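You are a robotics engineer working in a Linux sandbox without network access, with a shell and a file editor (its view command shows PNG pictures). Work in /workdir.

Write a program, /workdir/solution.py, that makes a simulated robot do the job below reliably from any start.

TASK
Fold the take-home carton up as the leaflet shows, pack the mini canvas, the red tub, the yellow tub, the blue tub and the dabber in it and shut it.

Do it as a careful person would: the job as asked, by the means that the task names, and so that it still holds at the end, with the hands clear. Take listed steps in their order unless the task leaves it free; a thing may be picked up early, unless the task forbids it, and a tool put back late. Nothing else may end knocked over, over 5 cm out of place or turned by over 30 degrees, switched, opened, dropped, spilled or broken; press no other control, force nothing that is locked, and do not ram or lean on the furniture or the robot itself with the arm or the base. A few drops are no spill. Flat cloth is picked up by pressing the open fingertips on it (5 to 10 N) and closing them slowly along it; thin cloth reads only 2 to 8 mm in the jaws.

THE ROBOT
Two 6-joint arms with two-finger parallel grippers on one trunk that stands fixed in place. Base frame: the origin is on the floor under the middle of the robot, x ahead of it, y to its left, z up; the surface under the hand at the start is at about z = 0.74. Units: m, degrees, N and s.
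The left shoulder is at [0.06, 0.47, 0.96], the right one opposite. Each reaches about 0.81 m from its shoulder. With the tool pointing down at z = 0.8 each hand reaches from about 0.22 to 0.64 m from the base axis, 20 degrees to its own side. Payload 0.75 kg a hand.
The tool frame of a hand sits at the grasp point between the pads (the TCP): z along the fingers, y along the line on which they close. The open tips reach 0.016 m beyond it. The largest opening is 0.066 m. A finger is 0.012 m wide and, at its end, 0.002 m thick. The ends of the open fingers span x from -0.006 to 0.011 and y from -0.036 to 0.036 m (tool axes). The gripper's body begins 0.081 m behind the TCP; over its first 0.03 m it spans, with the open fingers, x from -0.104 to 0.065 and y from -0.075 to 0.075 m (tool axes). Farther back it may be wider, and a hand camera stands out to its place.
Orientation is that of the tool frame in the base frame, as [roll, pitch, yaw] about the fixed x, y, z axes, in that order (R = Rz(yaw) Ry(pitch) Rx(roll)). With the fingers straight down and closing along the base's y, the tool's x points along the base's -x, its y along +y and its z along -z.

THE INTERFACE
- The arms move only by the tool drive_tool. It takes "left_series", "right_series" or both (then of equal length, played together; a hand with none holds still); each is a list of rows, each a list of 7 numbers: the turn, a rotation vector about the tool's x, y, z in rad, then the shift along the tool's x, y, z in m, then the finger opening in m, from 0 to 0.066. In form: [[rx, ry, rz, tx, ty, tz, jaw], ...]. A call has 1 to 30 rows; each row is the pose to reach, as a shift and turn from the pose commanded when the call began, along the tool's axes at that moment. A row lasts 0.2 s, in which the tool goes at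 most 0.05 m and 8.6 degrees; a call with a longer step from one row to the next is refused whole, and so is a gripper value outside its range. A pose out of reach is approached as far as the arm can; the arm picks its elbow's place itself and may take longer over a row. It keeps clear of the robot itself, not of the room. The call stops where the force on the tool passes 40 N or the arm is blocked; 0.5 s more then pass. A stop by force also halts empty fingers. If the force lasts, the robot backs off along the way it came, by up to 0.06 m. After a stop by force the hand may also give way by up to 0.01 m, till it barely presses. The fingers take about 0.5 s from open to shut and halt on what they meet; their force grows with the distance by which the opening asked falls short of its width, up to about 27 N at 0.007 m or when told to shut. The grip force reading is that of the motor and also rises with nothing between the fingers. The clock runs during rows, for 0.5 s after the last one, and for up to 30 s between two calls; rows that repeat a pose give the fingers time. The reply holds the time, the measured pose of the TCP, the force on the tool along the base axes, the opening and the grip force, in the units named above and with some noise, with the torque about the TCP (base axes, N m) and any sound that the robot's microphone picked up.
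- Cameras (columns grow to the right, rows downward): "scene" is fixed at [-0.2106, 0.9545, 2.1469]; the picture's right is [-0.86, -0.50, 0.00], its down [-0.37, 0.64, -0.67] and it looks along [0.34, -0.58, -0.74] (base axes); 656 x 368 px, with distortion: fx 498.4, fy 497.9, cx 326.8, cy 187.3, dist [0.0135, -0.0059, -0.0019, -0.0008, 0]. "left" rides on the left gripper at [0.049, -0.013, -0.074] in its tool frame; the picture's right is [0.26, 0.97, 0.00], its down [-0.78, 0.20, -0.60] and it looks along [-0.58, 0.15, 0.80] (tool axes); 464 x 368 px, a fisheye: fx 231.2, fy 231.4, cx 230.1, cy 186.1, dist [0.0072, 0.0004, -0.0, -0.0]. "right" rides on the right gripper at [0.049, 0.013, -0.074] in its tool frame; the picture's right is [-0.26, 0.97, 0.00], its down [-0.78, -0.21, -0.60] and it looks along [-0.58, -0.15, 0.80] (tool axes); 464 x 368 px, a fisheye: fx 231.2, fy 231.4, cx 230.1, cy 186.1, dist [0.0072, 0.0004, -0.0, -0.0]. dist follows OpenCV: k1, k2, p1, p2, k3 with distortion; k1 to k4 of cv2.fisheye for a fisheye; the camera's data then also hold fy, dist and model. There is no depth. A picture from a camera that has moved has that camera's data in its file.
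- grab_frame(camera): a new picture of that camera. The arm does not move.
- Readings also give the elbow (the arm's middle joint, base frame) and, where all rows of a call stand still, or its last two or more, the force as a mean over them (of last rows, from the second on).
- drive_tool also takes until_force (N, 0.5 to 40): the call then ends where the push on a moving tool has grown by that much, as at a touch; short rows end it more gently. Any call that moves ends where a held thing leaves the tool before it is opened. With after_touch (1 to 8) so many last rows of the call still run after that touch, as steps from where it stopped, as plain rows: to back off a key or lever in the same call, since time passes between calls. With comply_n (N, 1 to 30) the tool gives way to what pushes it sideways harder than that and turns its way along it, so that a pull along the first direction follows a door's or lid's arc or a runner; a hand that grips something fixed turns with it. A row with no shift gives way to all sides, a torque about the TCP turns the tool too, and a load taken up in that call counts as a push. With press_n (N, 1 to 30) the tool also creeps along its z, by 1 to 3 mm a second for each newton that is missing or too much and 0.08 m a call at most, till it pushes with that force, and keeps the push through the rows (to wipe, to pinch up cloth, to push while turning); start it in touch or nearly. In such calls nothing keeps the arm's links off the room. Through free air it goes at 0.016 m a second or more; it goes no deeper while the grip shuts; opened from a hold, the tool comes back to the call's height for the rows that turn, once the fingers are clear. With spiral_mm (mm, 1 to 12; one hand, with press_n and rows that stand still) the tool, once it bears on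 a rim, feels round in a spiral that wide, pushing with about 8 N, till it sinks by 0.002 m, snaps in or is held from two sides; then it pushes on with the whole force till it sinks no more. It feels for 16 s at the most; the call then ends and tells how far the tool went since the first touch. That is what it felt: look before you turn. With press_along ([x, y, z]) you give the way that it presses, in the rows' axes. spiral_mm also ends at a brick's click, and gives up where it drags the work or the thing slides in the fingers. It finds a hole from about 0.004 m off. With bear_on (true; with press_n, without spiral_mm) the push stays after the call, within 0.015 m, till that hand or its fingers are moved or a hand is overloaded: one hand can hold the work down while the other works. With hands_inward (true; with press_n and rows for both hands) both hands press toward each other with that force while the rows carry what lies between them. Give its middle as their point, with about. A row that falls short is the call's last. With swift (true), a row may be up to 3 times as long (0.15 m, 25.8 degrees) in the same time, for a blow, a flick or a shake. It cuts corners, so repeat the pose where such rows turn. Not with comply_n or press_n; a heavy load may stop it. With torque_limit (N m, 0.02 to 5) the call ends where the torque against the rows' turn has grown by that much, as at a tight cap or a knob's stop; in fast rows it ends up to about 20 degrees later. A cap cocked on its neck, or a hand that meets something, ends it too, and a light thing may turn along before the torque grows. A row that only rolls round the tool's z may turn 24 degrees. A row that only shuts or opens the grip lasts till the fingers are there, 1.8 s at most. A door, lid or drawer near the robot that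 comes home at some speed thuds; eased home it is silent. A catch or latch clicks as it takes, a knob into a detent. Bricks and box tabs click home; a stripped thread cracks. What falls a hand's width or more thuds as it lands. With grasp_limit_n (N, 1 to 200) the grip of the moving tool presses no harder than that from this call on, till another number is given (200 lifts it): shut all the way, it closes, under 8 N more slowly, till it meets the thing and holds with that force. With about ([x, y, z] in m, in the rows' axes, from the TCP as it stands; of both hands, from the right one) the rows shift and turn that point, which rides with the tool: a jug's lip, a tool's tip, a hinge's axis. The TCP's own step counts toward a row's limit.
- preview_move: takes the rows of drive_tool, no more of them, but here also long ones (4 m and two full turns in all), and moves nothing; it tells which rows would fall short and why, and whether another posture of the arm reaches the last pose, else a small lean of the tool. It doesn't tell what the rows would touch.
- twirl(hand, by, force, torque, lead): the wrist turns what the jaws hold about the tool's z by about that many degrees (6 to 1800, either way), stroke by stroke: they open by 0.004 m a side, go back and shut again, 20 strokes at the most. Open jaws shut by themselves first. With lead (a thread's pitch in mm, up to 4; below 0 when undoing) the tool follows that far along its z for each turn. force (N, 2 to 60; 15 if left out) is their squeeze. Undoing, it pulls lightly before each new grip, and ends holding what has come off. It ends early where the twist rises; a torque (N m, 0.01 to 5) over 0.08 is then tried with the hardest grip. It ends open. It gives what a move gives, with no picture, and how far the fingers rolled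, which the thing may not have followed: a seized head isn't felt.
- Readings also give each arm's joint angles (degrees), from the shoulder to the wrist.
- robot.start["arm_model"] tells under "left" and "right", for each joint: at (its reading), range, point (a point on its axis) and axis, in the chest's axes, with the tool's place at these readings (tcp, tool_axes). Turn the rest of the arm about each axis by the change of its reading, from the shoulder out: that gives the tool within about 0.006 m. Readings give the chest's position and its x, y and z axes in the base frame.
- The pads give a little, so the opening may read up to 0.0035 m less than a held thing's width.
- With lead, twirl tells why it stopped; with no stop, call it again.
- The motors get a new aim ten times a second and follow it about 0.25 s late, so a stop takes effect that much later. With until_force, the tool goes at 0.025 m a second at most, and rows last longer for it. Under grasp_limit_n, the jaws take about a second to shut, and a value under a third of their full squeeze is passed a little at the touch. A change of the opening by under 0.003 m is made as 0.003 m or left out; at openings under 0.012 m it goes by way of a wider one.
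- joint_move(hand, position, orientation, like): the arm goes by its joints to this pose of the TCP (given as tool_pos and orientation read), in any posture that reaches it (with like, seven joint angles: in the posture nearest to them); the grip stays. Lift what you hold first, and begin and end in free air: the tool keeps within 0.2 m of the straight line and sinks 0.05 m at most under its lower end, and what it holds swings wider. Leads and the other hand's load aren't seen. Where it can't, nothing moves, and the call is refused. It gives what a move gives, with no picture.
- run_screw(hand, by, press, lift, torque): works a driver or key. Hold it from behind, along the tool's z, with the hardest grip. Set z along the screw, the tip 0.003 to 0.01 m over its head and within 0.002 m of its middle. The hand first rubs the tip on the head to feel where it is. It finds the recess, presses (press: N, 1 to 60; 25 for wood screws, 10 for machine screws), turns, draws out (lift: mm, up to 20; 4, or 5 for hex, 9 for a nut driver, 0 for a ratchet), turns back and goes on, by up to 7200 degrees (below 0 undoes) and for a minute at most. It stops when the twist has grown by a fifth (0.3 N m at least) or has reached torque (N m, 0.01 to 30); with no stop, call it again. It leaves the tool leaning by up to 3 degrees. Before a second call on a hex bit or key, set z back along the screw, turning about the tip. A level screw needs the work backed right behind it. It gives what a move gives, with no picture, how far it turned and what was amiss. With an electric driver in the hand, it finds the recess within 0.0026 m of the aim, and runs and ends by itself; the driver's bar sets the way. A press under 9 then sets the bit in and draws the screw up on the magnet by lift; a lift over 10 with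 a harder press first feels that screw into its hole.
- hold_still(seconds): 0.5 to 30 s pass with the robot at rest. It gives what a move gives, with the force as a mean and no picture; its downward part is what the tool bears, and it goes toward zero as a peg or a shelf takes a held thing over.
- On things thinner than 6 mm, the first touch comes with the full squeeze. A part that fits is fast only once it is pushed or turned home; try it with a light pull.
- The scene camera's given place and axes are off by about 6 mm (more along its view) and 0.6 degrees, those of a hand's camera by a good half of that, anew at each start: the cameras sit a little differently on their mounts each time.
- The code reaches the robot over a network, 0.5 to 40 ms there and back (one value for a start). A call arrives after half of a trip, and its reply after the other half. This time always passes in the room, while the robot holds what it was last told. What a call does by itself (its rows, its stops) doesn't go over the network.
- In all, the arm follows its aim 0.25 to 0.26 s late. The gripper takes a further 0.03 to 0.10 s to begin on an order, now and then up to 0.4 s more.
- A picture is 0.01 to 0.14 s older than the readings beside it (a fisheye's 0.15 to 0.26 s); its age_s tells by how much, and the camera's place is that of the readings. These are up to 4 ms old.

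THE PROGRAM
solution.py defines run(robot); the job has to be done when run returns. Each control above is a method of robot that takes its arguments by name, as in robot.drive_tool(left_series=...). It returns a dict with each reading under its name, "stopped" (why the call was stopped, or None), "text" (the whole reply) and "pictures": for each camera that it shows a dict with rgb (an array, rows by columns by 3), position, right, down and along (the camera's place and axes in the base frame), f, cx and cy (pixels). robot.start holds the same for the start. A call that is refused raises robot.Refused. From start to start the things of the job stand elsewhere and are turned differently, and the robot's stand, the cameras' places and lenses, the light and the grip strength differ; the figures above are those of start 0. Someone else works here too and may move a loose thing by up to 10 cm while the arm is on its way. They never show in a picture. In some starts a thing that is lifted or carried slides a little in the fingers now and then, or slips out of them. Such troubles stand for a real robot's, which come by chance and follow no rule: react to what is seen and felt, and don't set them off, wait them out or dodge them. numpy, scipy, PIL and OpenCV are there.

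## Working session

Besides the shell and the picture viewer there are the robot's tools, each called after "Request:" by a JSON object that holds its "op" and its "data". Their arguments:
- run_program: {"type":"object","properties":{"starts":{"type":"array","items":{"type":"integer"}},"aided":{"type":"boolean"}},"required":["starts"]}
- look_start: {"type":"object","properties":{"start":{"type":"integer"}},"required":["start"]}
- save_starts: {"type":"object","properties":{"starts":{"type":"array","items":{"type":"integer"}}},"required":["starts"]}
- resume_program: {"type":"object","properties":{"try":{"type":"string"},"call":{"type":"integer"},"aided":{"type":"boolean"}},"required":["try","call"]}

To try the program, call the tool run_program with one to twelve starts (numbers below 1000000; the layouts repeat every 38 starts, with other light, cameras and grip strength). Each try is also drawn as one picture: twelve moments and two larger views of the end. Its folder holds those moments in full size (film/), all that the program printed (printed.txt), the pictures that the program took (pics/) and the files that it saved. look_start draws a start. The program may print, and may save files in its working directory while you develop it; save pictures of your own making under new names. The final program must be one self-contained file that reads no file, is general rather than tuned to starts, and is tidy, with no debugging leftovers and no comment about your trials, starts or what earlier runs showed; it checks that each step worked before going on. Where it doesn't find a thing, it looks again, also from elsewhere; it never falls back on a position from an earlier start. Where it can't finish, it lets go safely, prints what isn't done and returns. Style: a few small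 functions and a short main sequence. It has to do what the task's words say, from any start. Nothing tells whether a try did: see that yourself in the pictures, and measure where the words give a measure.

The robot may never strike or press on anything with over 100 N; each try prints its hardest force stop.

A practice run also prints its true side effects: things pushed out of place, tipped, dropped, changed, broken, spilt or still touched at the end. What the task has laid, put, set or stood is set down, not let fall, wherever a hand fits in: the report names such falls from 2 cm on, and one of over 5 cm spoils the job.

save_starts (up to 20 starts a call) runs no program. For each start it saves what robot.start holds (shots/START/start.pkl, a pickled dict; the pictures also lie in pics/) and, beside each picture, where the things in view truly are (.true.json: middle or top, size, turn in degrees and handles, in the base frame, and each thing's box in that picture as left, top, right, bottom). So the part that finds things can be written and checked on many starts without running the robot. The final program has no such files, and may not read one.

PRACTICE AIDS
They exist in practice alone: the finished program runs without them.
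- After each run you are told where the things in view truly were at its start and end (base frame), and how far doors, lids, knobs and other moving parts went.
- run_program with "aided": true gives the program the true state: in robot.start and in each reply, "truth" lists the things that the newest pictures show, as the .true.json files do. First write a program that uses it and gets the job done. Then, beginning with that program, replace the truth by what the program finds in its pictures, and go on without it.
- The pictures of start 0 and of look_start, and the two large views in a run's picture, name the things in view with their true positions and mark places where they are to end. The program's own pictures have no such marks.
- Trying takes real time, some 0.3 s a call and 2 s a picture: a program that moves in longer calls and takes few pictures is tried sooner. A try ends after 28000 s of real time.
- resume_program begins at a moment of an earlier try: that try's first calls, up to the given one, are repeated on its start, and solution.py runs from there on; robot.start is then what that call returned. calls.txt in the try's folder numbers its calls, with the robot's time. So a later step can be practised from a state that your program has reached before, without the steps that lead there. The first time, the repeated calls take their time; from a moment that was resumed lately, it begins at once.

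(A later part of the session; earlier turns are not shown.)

```bash
cd /workdir; cat src/07_rig.py src/03_model.py
```

```text
# ---------------------------------------------------------------- Moving the soft arms
# A row is a true pose of the tool, a finger opening and the force with which the hand is to push there.

STIFFNESS = np.radians([58, 175, 150, 60, 37, 10])
FRICTION = np.array([0.2, 0.85, 0.5, 0.6, 0.35, 0.75])
SAG = np.array([0, -0.25, 0.1, 0, 0, 0])
STAND = np.array([0.177, 0.836])  # x and z of the front top edge of the robot's own stand
PARK = {hand: pose(downward(Y), [0.33, 0, 0.93] + 0.33 * OUTWARD[hand]) for hand in HANDS}


class Arm:
    """One arm's readings and commands."""

    def __init__(self, hand, reply):
        self.hand, self.jaw, self.load = hand, OPEN, None
        self.take(reply)
        self.restart()

    def take(self, reply):
        turn, place, joints, force, self.gap, self.grip = (
            reply[f'{self.hand}_{key}'] for key in ('orientation', 'tool_pos', 'joint angles', 'wrist_force', 'finger_gap', 'grasp_force'))
        self.read = pose(Rotation.from_euler('xyz', turn, degrees=True).as_matrix(), place)
        self.q, self.force = np.delete(joints, 2) * SENSE[self.hand], np.array(force)

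    def restart(self):
        self.command, self.goal, self.aimed, self.push = self.read, self.read, self.q, STILL
        self.slack, self.trim = np.zeros(6), np.zeros(6)

    def opening(self):
        return self.jaw if self.load else OPEN

    def catch_up(self, share=1., most=2):
        """Adds to the next commands what the arm has fallen short by."""
        J = jacobian(self.hand, self.q)[:, :6] * np.repeat([0.1, 1], 3)[:, None]
        miss = np.r_[0.1 * turn_between(self.read, self.goal), (self.goal - self.read)[:3, 3]]
        short = np.degrees(np.linalg.solve(J.T @ J + 1e-4 * np.eye(6), J.T @ miss))
        self.trim, self.aimed = self.trim + np.clip(share * short, -most, most), self.aimed - short

    def order(self, T, push):
        """The pose to command so that the arm comes to T, in spite of its friction, while it pushes with this force."""
        q = np.clip(self.aimed + (solve(self.hand, T) - self.aimed + 180) % 360 - 180, *JOINT_RANGE)
        self.slack = np.clip(self.slack + (q - self.aimed) / 0.3, -1, 1)
        self.aimed, self.goal, self.push = q, T, push
        give = self.slack * FRICTION + SAG + self.trim + push @ jacobian(self.hand, q)[3:, :6] / STIFFNESS
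        return chain(self.hand, np.clip(q + give, *JOINT_RANGE))[0]


def way_points(starts, goals):
    """Even steps from one set of poses to another, turning as the joints would."""
    ends = {hand: (starts[hand], T, solve(hand, starts[hand]), solve(hand, T)) for hand, T in goals.items()}
    size = max(max(abs(q1 - q0).max() / 18, norm((B - A)[:3, 3]) / 0.07, norm(turn_between(A, B)) / 0.3) for A, B, q0, q1 in ends.values())
    return [{hand: pose(chain(hand, q0 + (q1 - q0) * t)[0][:3, :3], (A + (B - A) * t)[:3, 3]) for hand, (A, B, q0, q1) in ends.items()}
            for t in np.linspace(0, 1, int(size + 1.95))[1:]]


def self_room(centres, radii, beside):
    """The least distance in mm from some spheres to the robot's stand and to the spheres of the other arm."""
    gaps = [(norm(centres[:, None] - others) - sizes).min(1) - 0.015 for others, sizes in beside]
    return 1000 * (np.min([norm(np.clip(centres[:, [0, 2]] - STAND, 0, None)), *gaps], 0) - radii).min()


class Rig:
    """The robot, and what is known of the things in front of it."""

    def __init__(self, robot):
        self.robot, self.belief = robot, Belief()
        self.arm = {hand: Arm(hand, robot.start) for hand in HANDS}
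        self.camera = {hand: Camera(robot.start['pictures'][hand], arm.read, arm.gap) for hand, arm in self.arm.items()}
        self.near_edge, self.far_edge, self.boards, self.things = 0., 0.615, [], {}
        self.clicks, self.locked, self.outcomes = 0, {}, []
        self.doing, self.tried, self.bars = None, collections.Counter(), {}

    def tool(self, hand): return self.belief.true_tool(hand, self.arm[hand].read, self.arm[hand].q)
    def wanted(self, hand): return self.belief.true_tool(hand, self.arm[hand].goal, self.arm[hand].aimed)
    def as_read(self, hand, T): return self.belief.true_tool(hand, T, solve(hand, T), -1)
    def angle(self, *names): return sum(self.belief.angles()[name] for name in names)
    def wait(self, seconds): self.take(self.robot.hold_still(seconds=seconds))

    def take(self, reply):
        """Notes a reply; an arm's errors drift as it moves and as its load changes."""
        self.clicks += sum(line.count('click') for line in reply['text'].split('\n') if 'heard' in line)
        for hand, arm in self.arm.items():
            q, force = arm.q, arm.force
            arm.take(reply)
            moved = abs(arm.q - q)
            unrest = min(moved.max() / 3, 1) + norm(arm.force - force) / 15 * (moved.max() > 0.15)
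            drift = np.radians(0.006 * moved + unrest * np.array([0.05, 0.05, 0.07, 0.2, 0.2, 0.2]))
            self.belief.loosen(Belief.ARM[hand], [*drift, *[min(moved.max(), 30) * 2e-5] * 3])

    def views(self, hands):
        time.sleep(0.25)
        return [View(self.robot.grab_frame(camera=hand)['pictures'][hand]['rgb'], self.camera[hand], self.arm[hand]) for hand in hands]

    def adopt(self, views, beliefs):
        """Takes over the one of these beliefs that fits the views best, if it fits at all."""
        best = max((belief.seeing(views) for belief in beliefs), key=lambda belief: belief.score)
        self.told(views, beliefs, best) #dev
        if best.share > 0.5:
            self.belief = best
        for view in views:
            view.eye = self.belief.eye(view)
        return self.belief is best

    def check(self, *hands, guesses=({},), shift=0.002):
        """Looks at the carton, which may have been pushed by about shift, and will only go on if it is recognised."""
        views = self.views(hands)
        for doubt in (shift, 0.01 + shift):
            self.adopt(views, [self.belief.jostled(doubt).guessing(guess) for guess in guesses])
            if self.belief.views is views and self.belief.share > 0.65:
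                break
        if self.belief.views is not views:
            raise Upset('the carton does not look as expected')

    def room(self, hand, T, panels=(), beside=()):
        """The least distance in mm from an arm to the table, the leaflet, these panels, the robot's stand and the other arm."""
        centres, radii = balls(hand, T)
        x, y, z = centres.T
        gaps = [z - TABLE_Z, np.maximum(self.far_edge + 0.36 * (z - TABLE_Z) - x, abs(y) - 0.22)]
        for frame, bounds in zip(panels, HULLS):
            p = apply(inv(frame), centres)
            gaps.append(np.hypot(np.clip(beyond(bounds, p), 0, None), p[:, 2]))
        return min(1000 * (np.min(gaps, 0) - radii).min(), self_room(centres, radii, beside))

    def off_boards(self, points):
        """The least distance in mm from these points to the boards and what lies on them."""
        gaps = [np.maximum(beyond(BOARD_HULL, apply(inv(board), points)), points[:, 2] - TABLE_Z - 0.026).min() for board in self.boards]
        return 1000 * min(gaps, default=1)

    def send(self, rows, **options):
        """Plays rows of commanded pose and opening, split so that no step and no call is too long."""
        even, limit = {hand: [] for hand in rows}, 3 if options.get('swift') else 1
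        for step in zip(*(zip([(self.arm[hand].command,)] + series, series) for hand, series in rows.items())):
            count = int(max(max(norm((b[0] - a[0])[:3, 3]) / 0.049, norm(turn_between(a[0], b[0])) / 0.148) for a, b in step) / limit) + 1
            for hand, (a, b) in zip(rows, step):
                even[hand] += [(between(a[0], b[0], (i + 1) / count), b[1]) for i in range(count)]
        while even[hand]:
            done = self.play({hand: series[:30] for hand, series in even.items()}, options)
            rest = {hand: series[done:] for hand, series in even.items()}
            if done < min(30, len(even[hand])):
                return self.send(rest, **options)
            even = rest

    def play(self, rows, options):
        """Makes one call and returns how many rows it took. Card that slips from the fingers ends a call, but is no upset."""
        call = {}
        for hand, series in rows.items():
            arm = self.arm[hand]
            local = [(inv(arm.command) @ T, float(np.clip(jaw, 0, OPEN))) for T, jaw in series]
            call[hand + '_series'] = [[*Rotation.from_matrix(T[:3, :3]).as_rotvec().tolist(), *T[:3, 3].tolist(), jaw] for T, jaw in local]
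        try:
            reply = self.robot.drive_tool(**call, **options)
        except self.robot.Refused as refusal:
            raise Upset(refusal) from None
        self.take(reply)
        slipped = re.search(r'row (\d+).*left the tool', reply['stopped'] or '')
        for hand, series in rows.items():
            arm = self.arm[hand]
            arm.command, arm.jaw = arm.read if slipped else series[-1][0], series[-1][1]
        if slipped and not any(arm.load for arm in self.arm.values()):
            return int(slipped[1]) - 1
        if reply['stopped'] or 'out of reach' in reply['text']:
            for hand in rows:
                self.arm[hand].restart()
            raise Upset(reply['stopped'] or 'a pose was out of reach')
        return len(series)

    def drive(self, plans, step=0.03, turn=7., jaws_first=False, **options):
        """Takes each hand through its rows, all together and in even steps. In a row without a pose the hand stays."""
        rows, knots = {hand: [] for hand in plans}, []
        jaws_first = jaws_first and any(abs(plan[0][1] - self.arm[hand].jaw) > 0.008 for hand, plan in plans.items())
        for hand, plan in plans.items():
            arm = self.arm[hand]
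            rows[hand] += [(arm.command, plan[0][1])] * bool(jaws_first)
            line = [(arm.goal, plan[0][1] if jaws_first else arm.jaw, arm.push)]
            line += [(arm.goal if T is None else self.as_read(hand, T), jaw, push) for T, jaw, push in plan]
            knots.append(zip(line, line[1:]))
        for ends in zip(*knots):
            count = int(max(max(norm((b[0] - a[0])[:3, 3]) / step, np.degrees(norm(turn_between(a[0], b[0]))) / turn) for a, b in ends)) + 1
            for (hand, (a, b)), t in itertools.product(zip(plans, ends), np.arange(1, count + 1) / count):
                rows[hand].append((self.arm[hand].order(between(a[0], b[0], t), a[2] + (b[2] - a[2]) * t), a[1] + (b[1] - a[1]) * t))
        self.send(rows, **options)

    def enter(self, rows, within=0.002):
        """Brings hands exactly to these rows, which lie in free air."""
        grip = {} if any(self.arm[hand].load for hand in rows) else dict(grasp_limit_n=200)
        self.drive({hand: [row] for hand, row in rows.items()}, jaws_first=True, **grip)
        off = [hand for hand, row in rows.items() if norm(apply(row[0], TIP) - apply(self.tool(hand), TIP)) > within
               or norm(turn_between(self.tool(hand), row[0])) > 15 * within]
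        for hand in off:
            self.arm[hand].catch_up()
        if off:
            self.drive({hand: [rows[hand]] for hand in off})

    def above(self, T, height):
        """A pose raised by at least height in mm, and so far that open fingers clear the card."""
        card = self.belief.points()
        lacking = [card[norm(card[:, :2] - tip[:2]) < 0.04, 2].max(initial=0) + 0.015 - tip[2] for tip in fingertips(T, OPEN)]
        return raised(T, max(height, 1000 * max(lacking)))

    def travel(self, goals):
        """Up, across and down through free air, as high and as wide of the other hand as it takes. A hand without a goal parks."""
        goals, starts = {**PARK, **goals}, {hand: self.wanted(hand) for hand in HANDS}
        card, panels = self.belief.points(), self.belief.frames()

        def aloft(hand, T, higher, wider):
            line = np.linspace(apply(starts[hand], TIP), apply(goals[hand], TIP), 12)
            ceiling = card[norm(card[:, None, :2] - line[:, :2]).min(1) < 0.07, 2].max(initial=0.795) + 0.035 + higher
            return shifted(T, Z * max(0, ceiling - apply(T, TIP)[2]) + wider * OUTWARD[hand])

        routes = []
        for detour in ((0, 0), (0, 0.04), (0.04, 0), (0.04, 0.04), (0.04, 0.09), (0.09, 0.09)):
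            up, over = ({hand: aloft(hand, T, *detour) for hand, T in poses.items()} for poses in (starts, goals))
            across = way_points(up, over)
            play = min((self.room(hand, at[hand], panels, [balls(other(hand), at[other(hand)])]) for at in across[:-1] for hand in HANDS), default=99)
            routes.append((play, way_points(starts, up) + across + way_points(over, goals) if len(across) > 1 else way_points(starts, goals)))
            if play > 8:
                break
        route = max(routes, key=lambda option: option[0])[1] or [goals]
        for arm in self.arm.values():
            arm.trim = np.zeros(6)
        self.drive({hand: [(at[hand], arm.opening(), STILL) for at in route] for hand, arm in self.arm.items()}, 0.1, 22, swift=True)

    def withdraw(self, hands=HANDS):
        """Lifts hands straight off the work and opens them."""
        plans = {}
        for hand in hands:
            arm, T = self.arm[hand], self.wanted(hand)
            clear = self.above(T, 0)
            top = raised(clear, max(0, 1000 * (TABLE_Z + 0.1 - apply(clear, TIP)[2])))
            if (top - T)[2, 3] > 0.004 or arm.jaw < arm.opening():
                arm.trim = np.zeros(6)
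                plans[hand] = [(between(T, clear, 0.15), arm.jaw, STILL), (clear, arm.jaw, STILL), (top, arm.opening(), STILL)]
        if plans:
            self.drive(plans, 0.045)

    def retreat(self):
        """Lets go of the card and lifts one hand after the other after an upset, and brings the commands back in step with the arms."""
        for _ in range(3):
            try:
                for hand in sorted(HANDS, key=lambda hand: -apply(self.tool(hand), TIP)[2]):
                    arm, T = self.arm[hand], self.tool(hand)
                    jaw = arm.jaw if arm.load or arm.gap < 0.0015 else max(arm.jaw, arm.gap + 0.016)
                    arm.trim = np.zeros(6)
                    self.drive({hand: [(raised(T, mm), jaw, STILL) for mm in (0, 0, 15, max(15, 1000 * (0.87 - T[2, 3])))]})
                for hand, arm in self.arm.items():
                    q = np.clip(solve(hand, arm.read), *JOINT_RANGE)
                    T = chain(hand, q)[0]
                    turn, like = Rotation.from_matrix(T[:3, :3]).as_euler('xyz', degrees=True), np.insert(q * SENSE[hand], 2, 0)
                    self.take(self.robot.joint_move(hand=hand, position=T[:3, 3].tolist(), orientation=turn.tolist(), like=like.tolist()))
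                    arm.restart()
                    arm.command = T
                return
            except (Upset, self.robot.Refused):
                continue


# ---------------------------------------------------------------- The carton's build
# Its frame lies under the middle of the base, with y toward the lid. L and R are its left and right as seen from the front
# wall; fear and bear are the front and back ears.

CARD = 0.0028
SPAN = dict(side=48.5, front=48.2, top=6.8, inner=44.6, back=48., lid=183.2, wing=40.6, flap=38.7)
SLOTS = [np.array([(k * 33, -92.1), (k * 69.5, -92.1), (k * 69.5, -87.3), (k * 33, -87.3)][::-k]) / 1000 for k in (-1, 1)]


def cut_blank():
    """For each panel its parent, a point on its crease, the crease's axis and its outline on the flat blank."""
    middle = dict(base=(None, 0, 1, [(91.5, -96.5), (91.5, 96.5)]),
                  front=('base', -96.5, -1, [(93.6, -144.7), (93.6, -96.5)]),
                  top=('front', -144.7, -1, [(89.7, -151.5), (90, -144.7)]),
                  inner=('top', -151.5, -1, [(32.5, -196.1), (35, -199), (66, -199), (68.5, -196.1), (86.6, -196.1), (89.7, -151.5)]),
                  back=('base', 96.5, 1, [(92, 96.5), (92, 144.5)]),
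                  lid=('back', 144.5, 1, [(86.7, 144.5), (86.7, 327.7)]),
                  flap=('lid', 327.7, 1, [(81.5, 327.7), (69.5, 366.4)]))
    right = dict(side=('base', (91.5, 0), (0, -1), [(91.5, -93.3), (140, -93.3), (140, 93.3), (91.5, 93.3)]),
                 fear=('side', (0, -93.3), (-1, 0), [(95.3, -152), (128, -152), (138.1, -133), (138.1, -93.3), (95.3, -93.3)]),
                 bear=('side', (0, 93.3), (1, 0), [(95.3, 93.3), (138.1, 93.3), (138.1, 128), (128, 147.1), (95.3, 147.1)]),
                 wing=('lid', (86.7, 0), (0, -1), [(86.7, 149.2), (97, 152.4), (107, 160.6), (117, 173.6), (127.3, 193), (127.3, 304.5), (86.7, 320.2)]))
    panels = {name: (parent, (0, y), (sense, 0), half + [(-u, v) for u, v in half[::-1]]) for name, (parent, y, sense, half) in middle.items()}
    for (end, k), (name, (parent, point, axis, outline)) in itertools.product((('L', -1), ('R', 1)), right.items()):
        panels[name + end] = parent + end * (parent in right), (k * point[0], point[1]), (axis[0], k * axis[1]), [(k * u, v) for u, v in outline][::k]
    return {name: (parent, np.array([*point, 500 * CARD]) / 1000, np.array([*axis, 0.]), np.array(outline) / 1000)
            for name, (parent, point, axis, outline) in panels.items()}


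PANELS = cut_blank()
NAMES = list(PANELS)
HINGES = NAMES[1:]


def lineage(name):
    return [] if name == 'base' else lineage(PANELS[name][0]) + [name]


def fold(angles):
    """Each panel's pose in the carton's frame at these crease angles."""
    frames = {'base': np.eye(4)}
    for name in HINGES:
        parent, point, axis, _ = PANELS[name]
        R = rot(axis, angles.get(name, 0.))
        frames[name] = frames[parent] @ pose(R, point - R @ point)
    return frames


def hull(outline):
    """Outward normals and distances of the lines that bound an outline."""
    planes = ConvexHull(outline).equations
    return planes[:, :2], -planes[:, 2]


def beyond(bounds, points):
    """How far points lie outside a hull, seen from above; below 0 inside it."""
    return (points[..., :2] @ bounds[0].T - bounds[1]).max(-1)


MOVED_BY = np.array([[hinge in lineage(name) for hinge in HINGES] for name in NAMES])
HULLS = [hull(PANELS[name][3]) for name in NAMES]


def border_points():
    """Points along the panels' borders: panel, place, outward normal, and the panel that is creased on there (or -1)."""
    found = []
    for i, name in enumerate(NAMES):
        for outline in [PANELS[name][3]] + SLOTS * (name == 'base'):
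            for a, b in zip(outline, np.roll(outline, -1, 0)):
                out, count = unit([(b - a)[1], -(b - a)[0]]), round(norm(b - a) / 0.005)
                for p in a + np.outer(np.arange(count) + 0.5, b - a) / max(count, 1):
                    joined = [j for j, bounds in enumerate(HULLS) if j != i and beyond(bounds, p + 0.0005 * out) < 0]
                    if not joined or joined[0] > i:
                        found += [(i, (*p, z), (*out, 0), joined[0] if joined else -1) for z in (0, CARD)]
    return [np.array(column) for column in zip(*found)]


EDGE_PANEL, EDGE_POINT, EDGE_OUT, EDGE_CREASE = border_points()


def panel_hits(frames, eye, points):
    """For each panel, where the line of sight to each point meets it (1 is at the point), or inf."""
    hits = np.full((len(NAMES), len(points)), np.inf)
    for i, bounds in enumerate(HULLS):
        start = apply(inv(frames[i]), eye)
        ray = apply(inv(frames[i]), points) - start
        for z in (0.0003, CARD - 0.0003):
            t = (z - start[2]) / np.where(abs(ray[:, 2]) < 1e-9, 1e-9, ray[:, 2])
            hits[i] = np.minimum(hits[i], np.where((beyond(bounds, start + ray * t[:, None]) < -0.0003) & (t > 0), t, np.inf))
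    return hits
```

```bash
cd /workdir; cat src/10_pack.py; cat dev/lab2.py; cat b.sh r.sh f.sh seg.sh
```

```text
# ---------------------------------------------------------------- Packing

# Each thing's place in the carton (x, y, turn), and its width between the jaws, which close along its y.
PLACES = {'mini canvas': (-30, -38, 0, 50), 'red tub': (-10, 13, 90, 36), 'yellow tub': (-42, 53, 90, 36),
          'blue tub': (22, 53, 90, 36), 'dabber': (48, -25, 90, 17)}
STATIONS = [(0.32, 0.40, 0.98), (0.28, 0.2, 1.02), (0.42, 0.32, 0.97), (0.36, 0.12, 1.04)]
CONVINCING = 0.28
Load = collections.namedtuple('Load', 'name lean taken_at')


def views_from(rig, station):
    x, y, z = station
    rig.travel({hand: pose(downward(Y), [x, 0, z] + y * OUTWARD[hand]) for hand in HANDS})
    return rig.views(HANDS)


def in_carton(rig, T):
    return abs(apply(inv(rig.belief.carton()), T[:3, 3])[:2]).max() < 0.078


def sighted(rig, name, view, near, reach, size):
    """How well a thing shows near a place, and its pose on whatever it lies on."""
    view.eye = rig.belief.eye(view)
    score, T = find([view], SHAPES[name], near, reach, [0] if 'tub' in name else range(0, 360, 6), size)
    on_board = rig.off_boards(np.array([[*T[:2, 3], 0]])) < 5
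    T[2, 3] = TABLE_Z + (CARD if in_carton(rig, T) else 0.006 * on_board)
    print(f' sighted {name} {score:.2f}', T[:3, 3].round(4), round(yaw_of(T)), rig.really(name, view)) #dev
    return score, T


def search(rig, name):
    """Looks for all missing things, from one station after another and more and more widely, till this one is found."""
    yield GOOD
    for station in STATIONS * 2:
        views = views_from(rig, station)
        rig.adopt(views, [rig.belief])
        areas = [(view, [0.48, 0, 0.746] + side * OUTWARD[view.hand]) for view in views for side in (0.41, 0.1)[:1 + (station[1] < 0.35)]]
        for thing in [thing for thing in PLACES if thing not in rig.things]:
            score, T = max((sighted(rig, thing, view, near, 0.26, 0.0025) for view, near in areas), key=lambda found: found[0])
            if score > CONVINCING:
                rig.things[thing] = T
        if name in rig.things:
            return
    raise GaveUp(f'the {name} is nowhere to be seen')


def follow(rig, name, hand, reach, size):
    """Looks for a thing where it was last seen, and forgets that place if it has gone."""
    score, T = sighted(rig, name, rig.views([hand])[0], rig.things.pop(name)[:3, 3], reach, size)
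    if score > CONVINCING:
        rig.things[name] = T
    return name in rig.things


def grasp_at(rig, hand, T, lean, turns=(0, 180), clear_of=()):
    """The best of the tool's poses round a thing that lies at T, after its score."""
    R, panels, options = rot(Y, lean) @ downward(Y), rig.belief.frames(), []
    for turn in turns:
        G = T @ pose(rot(Z, turn), STILL) @ pose(R, 0.0115 * Z - R @ [0.003, 0, 0.007])
        apart = min((1000 * norm((fingertips(G, OPEN) - thing[:3, 3])[:, :2]).min() - 28 for thing in clear_of), default=99)
        score = min(ease(hand, [(G,), (raised(G, 65),)]), rig.room(hand, G, panels) / 2, apart / 2)
        options.append((score - abs(solve(hand, G)[5] - rig.arm[hand].q[5]) / 60, G))
    return max(options, key=lambda option: option[0])


def taking(rig, hand, name, lean):
    others = [T for thing, T in rig.things.items() if thing != name]
    return grasp_at(rig, hand, rig.things[name], lean, range(0, 360, 20 if 'tub' in name else 180), others)


def putting(rig, hand, name, lean):
    x, y, turn, _ = PLACES[name]
    return grasp_at(rig, hand, rig.belief.carton() @ pose(rot(Z, turn), [x / 1000, y / 1000, CARD]), lean)


def check_grip(arm):
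    if not 0.011 < arm.gap < PLACES[arm.load.name][3] / 1000 + 0.005:
        arm.load = None
        raise Upset('nothing is in the jaws')


def pick(rig, name):
    """Homes in on a thing by the hand's camera and lifts it, leaning as the hand will have to in the carton."""
    options = [(putting(rig, hand, name, lean)[0] - abs(lean) / 10, hand, lean) for hand in HANDS for lean in (0, -15, 15, -27, 27)]
    score, hand, lean = max((min(score, taking(rig, hand, name, lean)[0] + 4), hand, lean) for score, hand, lean in options)
    yield score
    arm, jaw = rig.arm[hand], min(OPEN, PLACES[name][3] / 1000 + 0.024)
    print(f' pick {name} {hand} lean {lean} take {taking(rig, hand, name, lean)[0]:.1f} put {putting(rig, hand, name, lean)[0]:.1f}') #dev
    for height, reach, size, leeway in ((120, 0.13, 0.002, 0.04), (45, 0.04, 0.001, 0.02)):
        was = rig.things[name]
        rig.travel({hand: rig.above(taking(rig, hand, name, lean)[1], height)})
        if not follow(rig, name, hand, reach, size) or norm((rig.things[name] - was)[:3, 3]) > leeway:
            return
    G = raised(taking(rig, hand, name, lean)[1], -1.5 * min(3, rig.tried['missed']))
    rig.enter({hand: (raised(G, 24), jaw, STILL)})
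    rig.drive({hand: [(G, jaw, STILL)]}, 0.012)
    rig.tried['missed'] += 1
    del rig.things[name]
    arm.load = Load(name, lean, G)
    rig.drive({hand: [(G, 0, STILL)] * 2}, grasp_limit_n=14)
    rig.state('grip', hand) #dev
    check_grip(arm)
    rig.drive({hand: [(raised(G, mm), 0, STILL) for mm in (8, 50)]})
    check_grip(arm)


def set_down(rig, hand, G):
    """Lowers what a hand holds till it stands, lets go of it and lifts the hand."""
    arm = rig.arm[hand]
    rig.enter({hand: (raised(G, 26), 0, STILL)})
    rig.drive({hand: [(raised(G, 4), 0, STILL), (raised(G, -1), 0, -1.5 * Z)]}, 0.012)
    rig.state('down', hand) #dev
    check_grip(arm)
    jaw, arm.load = arm.gap + 0.012, None
    rig.drive({hand: [(raised(G, -1), jaw, -1.5 * Z)] * 2})
    rig.drive({hand: [(raised(G, 10), jaw, STILL), (raised(G, 55), jaw, STILL), (raised(G, 75), OPEN, STILL)]})


def place(rig, hand):
    arm = rig.arm[hand]
    name, lean, _ = arm.load
    yield GOOD
    rig.travel({hand: rig.above(putting(rig, hand, name, lean)[1], 65)})
    check_grip(arm)
    rig.check(other(hand), hand)
    G = putting(rig, hand, name, lean)[1]
    set_down(rig, hand, G)
    rig.things[name] = on_table(*apply(G, TIP)[:2], 0)
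    follow(rig, name, hand, 0.04, 0.0015)


def pack(rig, name):
    """The next action toward having a thing in the carton."""
    for hand, arm in rig.arm.items():
        if arm.load:
            return place(rig, hand)
    return pick(rig, name) if name in rig.things else search(rig, name)




# ================================================================ development harness
import builtins, pickle, traceback
np.set_printoptions(suppress=True, linewidth=200)
SIM = globals().get('SIM'); OPT = globals().get('OPT', {})
if not SIM:
    _LOG = open('log.txt', 'w')
    def print(*a): builtins.print(*a, file=_LOG); _LOG.flush()
NICE = {'left side':'sideL','right side':'sideR','left front ear':'fearL','right front ear':'fearR','left back ear':'bearL','right back ear':'bearR','front wall':'front','wall top':'top','inner wall':'inner','back wall':'back','lid':'lid','lid flap':'flap','left lid wing':'wingL','right lid wing':'wingR'}
VIEW = dict(az=-100, el=15, width=.45)
def _bel(b): return {k: v for k, v in b.__dict__.items() if k not in ('debug', 'views')}
def _revive(cls, d): o = cls.__new__(cls); o.__dict__.update(d); return o
class Counted:
    def __init__(s, robot, n=0): s._r = robot; s.n = n; s.start = robot.start; s.Refused = robot.Refused; s.rig = None; s.states = {}; s.clock = 0
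    def __getattr__(s, name):
        def call(**kw):
            s.n += 1; r = getattr(s._r, name)(**kw); s.clock = r.get('clock', s.clock)
            if s.rig: s.rig.note(r)
            if name == 'grab_frame' and s.rig: s.rig.seen.update(s.rig.fresh)
            return r
        return call
class Lab(Rig):
    def __init__(s, robot):
        s.truth = {}; s.fresh = set(); s.seen = set(); s.said = {}; s.moan = None; s.step = 0; s.last_fit = ''; super().__init__(robot); s.note(robot.start); robot.rig = s
    def note(s, r):
        if r.get('truth'): s.fresh = set()
        for t in r.get('truth') or []:
            n = t['name'].replace('take-home ', '').replace('carton ', ''); n = NICE.get(n, n); s.truth[n] = t; s.fresh.add(n)
    def take(s, r):
        super().take(r)
        extra = [l for l in r['text'].split('\n') if l and not l.startswith(('left_', 'right_', 'clock', 'chest', 'stops so far', 'left joints', 'right joints'))]
        if extra or r['stopped']:
            m = ' '.join(extra or [r['stopped']]).replace(', approached as far as the arm can', '').replace('(the readings are from after the stop)', '').replace('the commanded pose is now the measured one', '')[:170]; key = ''.join(c for c in m if c.isalpha())
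            if key != s.moan: print('   !!', s.robot.n, m)
            s.moan = key
        if SIM and SIM.hits: print('   !! hits', s.robot.n, SIM.hits); SIM.hits = {}
    def views(s, hands):
        s.seen = set(); return super().views(hands)
    def keep(s, views, beliefs, tag):
        if SIM: return
        pics = [dict(cam=v.hand, jpg=cv2.imencode('.png', v.rgb)[1], read=v.read, q=v.q, gap=s.arm[v.hand].gap, camera=v.camera.__dict__) for v in views]
        pickle.dump(dict(n=s.robot.n, tag=tag, doing=s.doing, pics=pics, beliefs=[_bel(b) for b in beliefs], truth={n: s.truth[n] for n in s.seen}), open('log.pkl', 'ab'))
    def really(s, name, view):
        s.keep([view], [s.belief], name); t = s.truth.get(name) if name in s.seen else None
        return f"true {t['centre']} {t['yaw']}" if t else ''
    def errors(s, b):
        out = {n: b.angles()[n] - s.truth[n]['now'] for n in HINGES if n in s.seen}
        if 'carton' in s.seen:
            t = s.truth['carton']; C = b.carton(); out.update(mm=1000 * norm(C[:2, 3] - t['centre'][:2]), yaw=yaw_of(C) - t['yaw'])
        return out
    def told(s, views, beliefs, best):
        s.keep(views, beliefs, 'look'); e = s.errors(best)
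        print(f" see {s.robot.n} {''.join(v.hand[0] for v in views)} {best.share:.2f} {best.fits}", ' '.join(f'{n}{v:+.0f}' for n, v in e.items() if abs(v) > (3.5 if n != 'mm' else 7)))
        if best.share > .5:
            wrong = {n: s.truth[n]['now'] for n in HINGES if abs(e.get(n, 0)) > 20}
            if wrong or e.get('mm', 0) > 25: print('WRONG', s.robot.n, {n: round(v) for n, v in e.items() if abs(v) > 20})
            if wrong and OPT.get('mend'): best.__dict__.update({k: v for k, v in best.guessing(wrong, 3).__dict__.items() if k in 'xP'})
    def report(s):
        a = s.belief.angles(); C = s.belief.carton(); was = s.__dict__.setdefault('reported', {}); out = []
        for n in HINGES:
            t = s.truth.get(n, {}).get('now', np.nan) if n in s.seen else np.nan
            if abs(a[n] - was.get(n, 0)) > 4 or abs(a[n] - t) > 6: out.append(f'{n}={a[n]:.0f}({t:.0f})'); was[n] = a[n]
        print(f'  -> {s.robot.n} t={s.robot.clock:.0f}', C[:2, 3].round(3), round(yaw_of(C)), *out)
    def state(s, tag, *hands, view=None, both=0):
        if not OPT.get('log', 1): return
        C = s.belief.carton(); out = f' #{s.robot.n} {tag}'
        for h in hands:
            a = s.arm[h]
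            if h != hands[0] and not both: out += f' | hold {norm(a.force):.0f}'; continue
            out += f" | {h[0]} {(apply(inv(C) @ s.tool(h), TIP) * 1000).round(0)} e{(C[:3, :3].T @ (a.read - a.goal)[:3, 3] * 1000).round(0)} F{(C[:3, :3].T @ a.force).round(0)} gap {a.gap * 1000:.1f}/{a.grip:.0f}"
        new = {n: s.truth[n]['now'] for n in HINGES if n in s.fresh and abs(s.truth[n]['now'] - s.said.get(n, 0)) > 1.6}; s.said.update(new)
        t = s.truth.get('carton'); out += ' | ' + ' '.join(f'{n}={v:.0f}' for n, v in new.items()) + (f" | {t['centre']} {t['yaw']} {t['tilt']}" if t else '')
        print(out.replace('. ', ' ').replace('.]', ']').replace('  ', ' ').replace('[ ', '['))
        if SIM and OPT.get('touch'): print('      ', SIM.touch())
        if SIM and OPT.get('view'): SIM.view(**{**VIEW, **OPT['view']}, tag=tag)
def mark(g, step):
    if not isinstance(step, str): g.step = [any(x is step for x in st) for st in STAGES].index(True); step = step.name
    if OPT.get('upto') == step or step != 'end' and g.robot.clock > OPT.get('until', 1e9): raise KeyboardInterrupt
    print(f'== mark {g.robot.n} {step}')
    d = {k: v for k, v in g.__dict__.items() if k not in ('robot', 'arm', 'belief', 'camera', 'bars')}
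    d['done'] = [(x.what, x.name) for x, v in g.bars.items() if v == x.keep]
    d.update(arm={h: dict(a.__dict__, load=a.load and tuple(a.load)) for h, a in g.arm.items()}, camera={h: c.__dict__ for h, c in g.camera.items()}, belief=_bel(g.belief))
    if SIM: return pickle.dump((SIM.state(), pickle.dumps(d)), open(f"/workdir/scratch/marks/{OPT.get('id', 'a')}{g.robot.n}.pkl", 'wb'))
    g.robot.states[g.robot.n] = pickle.dumps(d); pickle.dump(g.robot.states, open('states.pkl', 'wb'))
def _rig(r):
    st = globals().get('RESUME')
    if not st: return Lab(r)
    d = pickle.loads(st[1]); g = _revive(Lab, d); g.arm = {h: _revive(Arm, dict(a, load=a['load'] and Load(*a['load']))) for h, a in d['arm'].items()}
    g.camera = {h: _revive(Camera, c) for h, c in d['camera'].items()}; g.belief = _revive(Belief, dict(d['belief'], views=None)); g.robot = r; r.rig = g; r.n = st[0]
    g.bars = {x: x.keep for st in STAGES for x in st if (x.what, x.name) in d.get('done', [])}
    return g
def run(robot):
    g = _rig(Counted(robot))
    try:
        if 'main' in globals(): main(g)
        else:
            if not globals().get('RESUME'):
                if SIM and OPT.get('first'):
                    g.step = [any(x.name == OPT['first'] for x in st) for st in STAGES].index(True); setup(g)
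                    g.bars = {x: -99 for x in itertools.takewhile(lambda x: x.name != OPT['first'], STAGES[g.step])}
                else: survey(g)
            for k, stage in list(enumerate(STAGES))[g.step:]:
                if k: g.locked = TRAY
                if k == 3 and OPT.get('nopack'): continue
                work_through(g, [x for x in stage if g.bars.get(x) != -99]); print('DONE', k, round(g.robot.clock))
            print('FINISHED')
    except KeyboardInterrupt: mark(g, 'end'); return g
    except (GaveUp, Upset) as why: print('GAVEUP', why)
    except Exception: print('ERROR', traceback.format_exc())
    mark(g, 'end'); stand_back(g)
    if not SIM: g.robot.grab_frame(camera='scene')
    return g
def setup(g):
    t = g.truth['carton']; g.belief = g.belief.placed(on_table(*t['centre'][:2], t['yaw']), .003, 1).guessing({n: g.truth[n]['now'] for n in HINGES}, 2); g.near_edge = SIM.P['edge']
    g.boards = [on_table(x, y, yaw + 90) for x, y, yaw in SIM.P['boards'] or []]
    views = views_from(g, STATIONS[1])
    for hand, camera in g.camera.items(): camera.tint = table_tint([view for view in views if view.hand == hand])
    g.adopt(views, [g.belief])
#!/bin/bash
# b.sh "OPT dict" [extra dev files]: development build
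cd /workdir; O=${1:-"{}"}; shift; { cat src/[01]*.py; echo; echo "OPT = $O"; cat dev/lab2.py; for f in "$@"; do cat dev/$f; done; } > solution.py; python3 -m py_compile solution.py
#!/bin/bash
# r.sh try call "OPT" files...
T=$1; N=$2; shift 2; /workdir/b.sh "$@"
python3 - <<PY
import pickle,glob
S=pickle.load(open(sorted(glob.glob('/workdir/runs/$T*'))[0]+'/states.pkl','rb'))
open('/workdir/solution.py','a').write('\nRESUME=($N,%r)\n'%S[$N])
PY
#!/bin/bash
# brief log
grep -h -E "^(ACT|MOVE|UPSET|WRONG|MENDED|GAVEUP|ERROR|FINI|Trace|  File|[A-Za-z]*Error)|^  ->|^ here|!! [0-9]|^ (pick|sighted|board)" "$@" | sed -e ':a;N;$!ba;s/\n  ->/ ->/g' | cut -c1-${W:-175}
#!/bin/bash
# seg.sh run from to: the log between two marks
awk -v a=$2 -v b=$3 '/^== mark/{on=($3>=a && $3<b)} on' runs/$1/log.txt | sed 's/stopped in row . //; s/the force on the tool passed its limit/F/; s/(the readings.*//; s/np.float64//g' | grep -v '^UPSET.*F at\|^== mark' | cut -c1-${W:-170}
```

```bash
cd /workdir; time python3 sim/go.py - "C=(.39,-.02,40),edge=.26,off=1,mu_f=.7,mu_c=.45,fold=TRAY(back=42,lid=10,flap=95,wingL=48,wingR=48),cols=4,opts=dict(log=1,first='lid',until=10,touch=1,view=dict(az=0,el=15,width=.5,at=(0,60,90),size=(300,220)))" 2>&1 | cut -c1-260 | tail -70
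```

```text
 see 3 lr 0.86 0.82x193 0.86x327 
== mark 3 lid
ACT lid tuck_wings 12.4
 stances sideR l along 0 lean -30 tilt -28 side 1 score 12.4; sideL r along 0 lean 18 tilt -28 side 1 score 13.4;
 see 6 lr 0.89 0.86x207 0.89x413 
 #8 squeeze | l [92 216 147] e[-2 1 -1] F[5 -8 -8] gap 0.0/17 | r [-91 211 147] e[3 -2 1] F[-8 -3 4] gap 0.0/17 | front=90 top=90 inner=90 back=35 lid=7 flap=95 sideL=90 fearL=90 bearL=89 wingL=90 sideR=90 fearR=90 bearR=89 wingR=86 | [0.39, -0.021, 0.741] 40 
       l:p>wingR[-4,0,0] r:p>wingL[4,0,0]
 #9 swing | l [91 94 189] e[-3 -0 -0] F[3 7 4] gap 0.0/17 | r [-93 92 188] e[0 -1 -1] F[2 4 -5] gap 0.0/17 | back=49 lid=13 wingR=83 | [0.425, -0.071, 0.746] 39 3
       l:p>wingR[-4,0,0] r:p>wingL[4,0,0]
 #10 swing | l [86  1 172] e[-4 -2 8] F[5 8 6] gap 0.0/17 | r [-86  6 169] e[4 4 6] F[-2 2 2] gap 0.0/17 | back=37 lid=44 wingL=105 wingR=91 | [0.458, -0.117, 0.741] 37 0
       l:p>wingR[-4,-1,-2] l:m>wingR[-2,0,-1] r:p>wingL[4,0,-1] r:m>wingL[1,0,-1]
 #11 swing | l [86 -30 134] e[-4 -1 3] F[5 8 6] gap 0.0/17 | r [-89 -27 133] e[1 2 2] F[-7 1 7] gap 0.0/16 | back=29 lid=80 bearL=91 wingL=97 bearR=93 wingR=89 | [0.455, -0.117, 0.765] 36 14
       l:p>wingR[-4,0,-2] l:m>wingR[-1,1,0] r:m>wingL[3,0,-2] wingR>bearR[0,0,-1]
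   !! hits 12 {('right:rail', 'lid'): 12.2}
 #12 swing | l [89 -52 79] e[-1 -1 4] F[6 10 8] gap 0.0/16 | r [-84 -45 89] e[5 6 15] F[-11  1 18] gap 0.0/16 | back=17 lid=88 bearL=93 wingL=99 bearR=103 wingR=87 | [0.456, -0.118, 0.741] 34 0
       l:m>wingR[-6,-2,-4] r:rail>lid[6,-2,-11] r:m>wingL[6,3,-1] top>fearR[0,0,-4] wingR>bearR[4,-8,-12]
   !! hits 13 {('right:rail', 'lid'): 29.5, ('left:rail', 'lid'): 1.0}
 #13 swing | l [91 -50 53] e[1 1 -6] F[6 5 4] gap 0.0/16 | r [-81 -38 75] e[8 14 16] F[-11  3 23] gap 0.0/16 | back=-0 lid=104 bearL=106 bearR=137 wingR=90 | [0.457, -0.117, 0.741] 34 0
       l:m>wingR[-6,1,0] r:rail>lid[9,0,-17] r:m>wingL[3,0,0] top>fearR[0,0,-3] wingL>bearL[0,-1,-1] wingR>bearR[3,-5,-3]
   !! hits 14 {('right:rail', 'lid'): 21.2}
   !! hits 15 {('right:rail', 'lid'): 21.9, ('left:rail', 'wingR'): 1.1, ('right:rail', 'wingL'): 2.7}
 #15 off | l [131 -47 52] e[13 3 -8] F[-1 6 4] gap 0.0/17 | r [-124 -53  52] e[-7 -3 -7] F[3 1 -2] gap 0.0/17 | back=19 lid=77 bearL=100 wingL=60 bearR=100 wingR=51 | [0.466, -0.115, 0.741] 33 0
       l:rail>wingR[-1,0,0]
   !! hits 16 {('left:rail', 'wingR'): 1.2, ('right:rail', 'wingL'): 2.8}
   !! hits 17 {('right:rail', 'wingL'): 2.8}
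 see 19 lr 0.24 0.22x71 0.25x174 back+67 lid+9 wingL-15 wingR-5 mm+149
UPSET 19 the carton does not look as expected
   !! hits 24 {('right:rail', 'wingL'): 1.4}
 see 26 lr 0.43 0.00x0 0.43x167 back+28 lid-47 wingL-7 mm+94
 see 29 lr 0.88 0.70x34 0.88x99 back+83 lid+35 wingL+32 wingR+39 mm+12
WRONG 29 {'back': 83, 'lid': 35, 'wingL': 32, 'wingR': 39}
  -> 29 t=29 [ 0.479 -0.086] 47 front=90(90) top=90(90) inner=90(90) back=92(10) lid=88(53) flap=95(95) sideL=92(90) fearL=90(90) bearL=88(89) wingL=87(55) sideR=90(90) fearR=90(90) bearR=88(89) wingR=87(48)
DONE 4 29
FINISHED
== mark 29 end
wall 23.3 peak 35
real	0m24.349s
user	0m29.484s
sys	0m1.115s
```

```bash
cd /workdir; grep -n "tuck_wings" runs/03[4-9]*/log.txt | head; awk '/ACT lid tuck_wings/{on=1} on' runs/038_start7/log.txt | cut -c1-250 | head -60; ls sim dev; wc -l sim/*.py
```

```text
dev:
act1.py
act10.py
act11.py
act2.py
act3.py
act4.py
act5.py
act6.py
act7.py
act8.py
act9.py
cam0.py
core0.py
e1.py
e2.py
e3.py
e4.py
e5.py
e6.py
e7.py
e8.py
e9.py
eye1.py
f1.py
f2.py
f3.py
f4.py
f5.py
f6.py
f7.py
f8.py
g1.py
g2.py
g3.py
g4.py
g5.py
g6.py
geo1.py
h1.py
h2.py
i0.py
i1.py
i2.py
i3.py
j1.py
k1.py
k2.py
kin0.py
lab0.py
lab1.py
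lab2.py
m1.py
model0.py
p1.py
p2.py
p3.py
p4.py
probe.py
rig1.py
rig2.py
t_score.py
t_seat.py
t_shut.py
t_start.py
track0.py
track1.py
view0.py
which.py

sim:
batch.py
feas.py
go.py
go_old.py
sim.py
states.py
   18 sim/batch.py
   26 sim/feas.py
   23 sim/go.py
   21 sim/go_old.py
  258 sim/sim.py
   22 sim/states.py
  368 total
```

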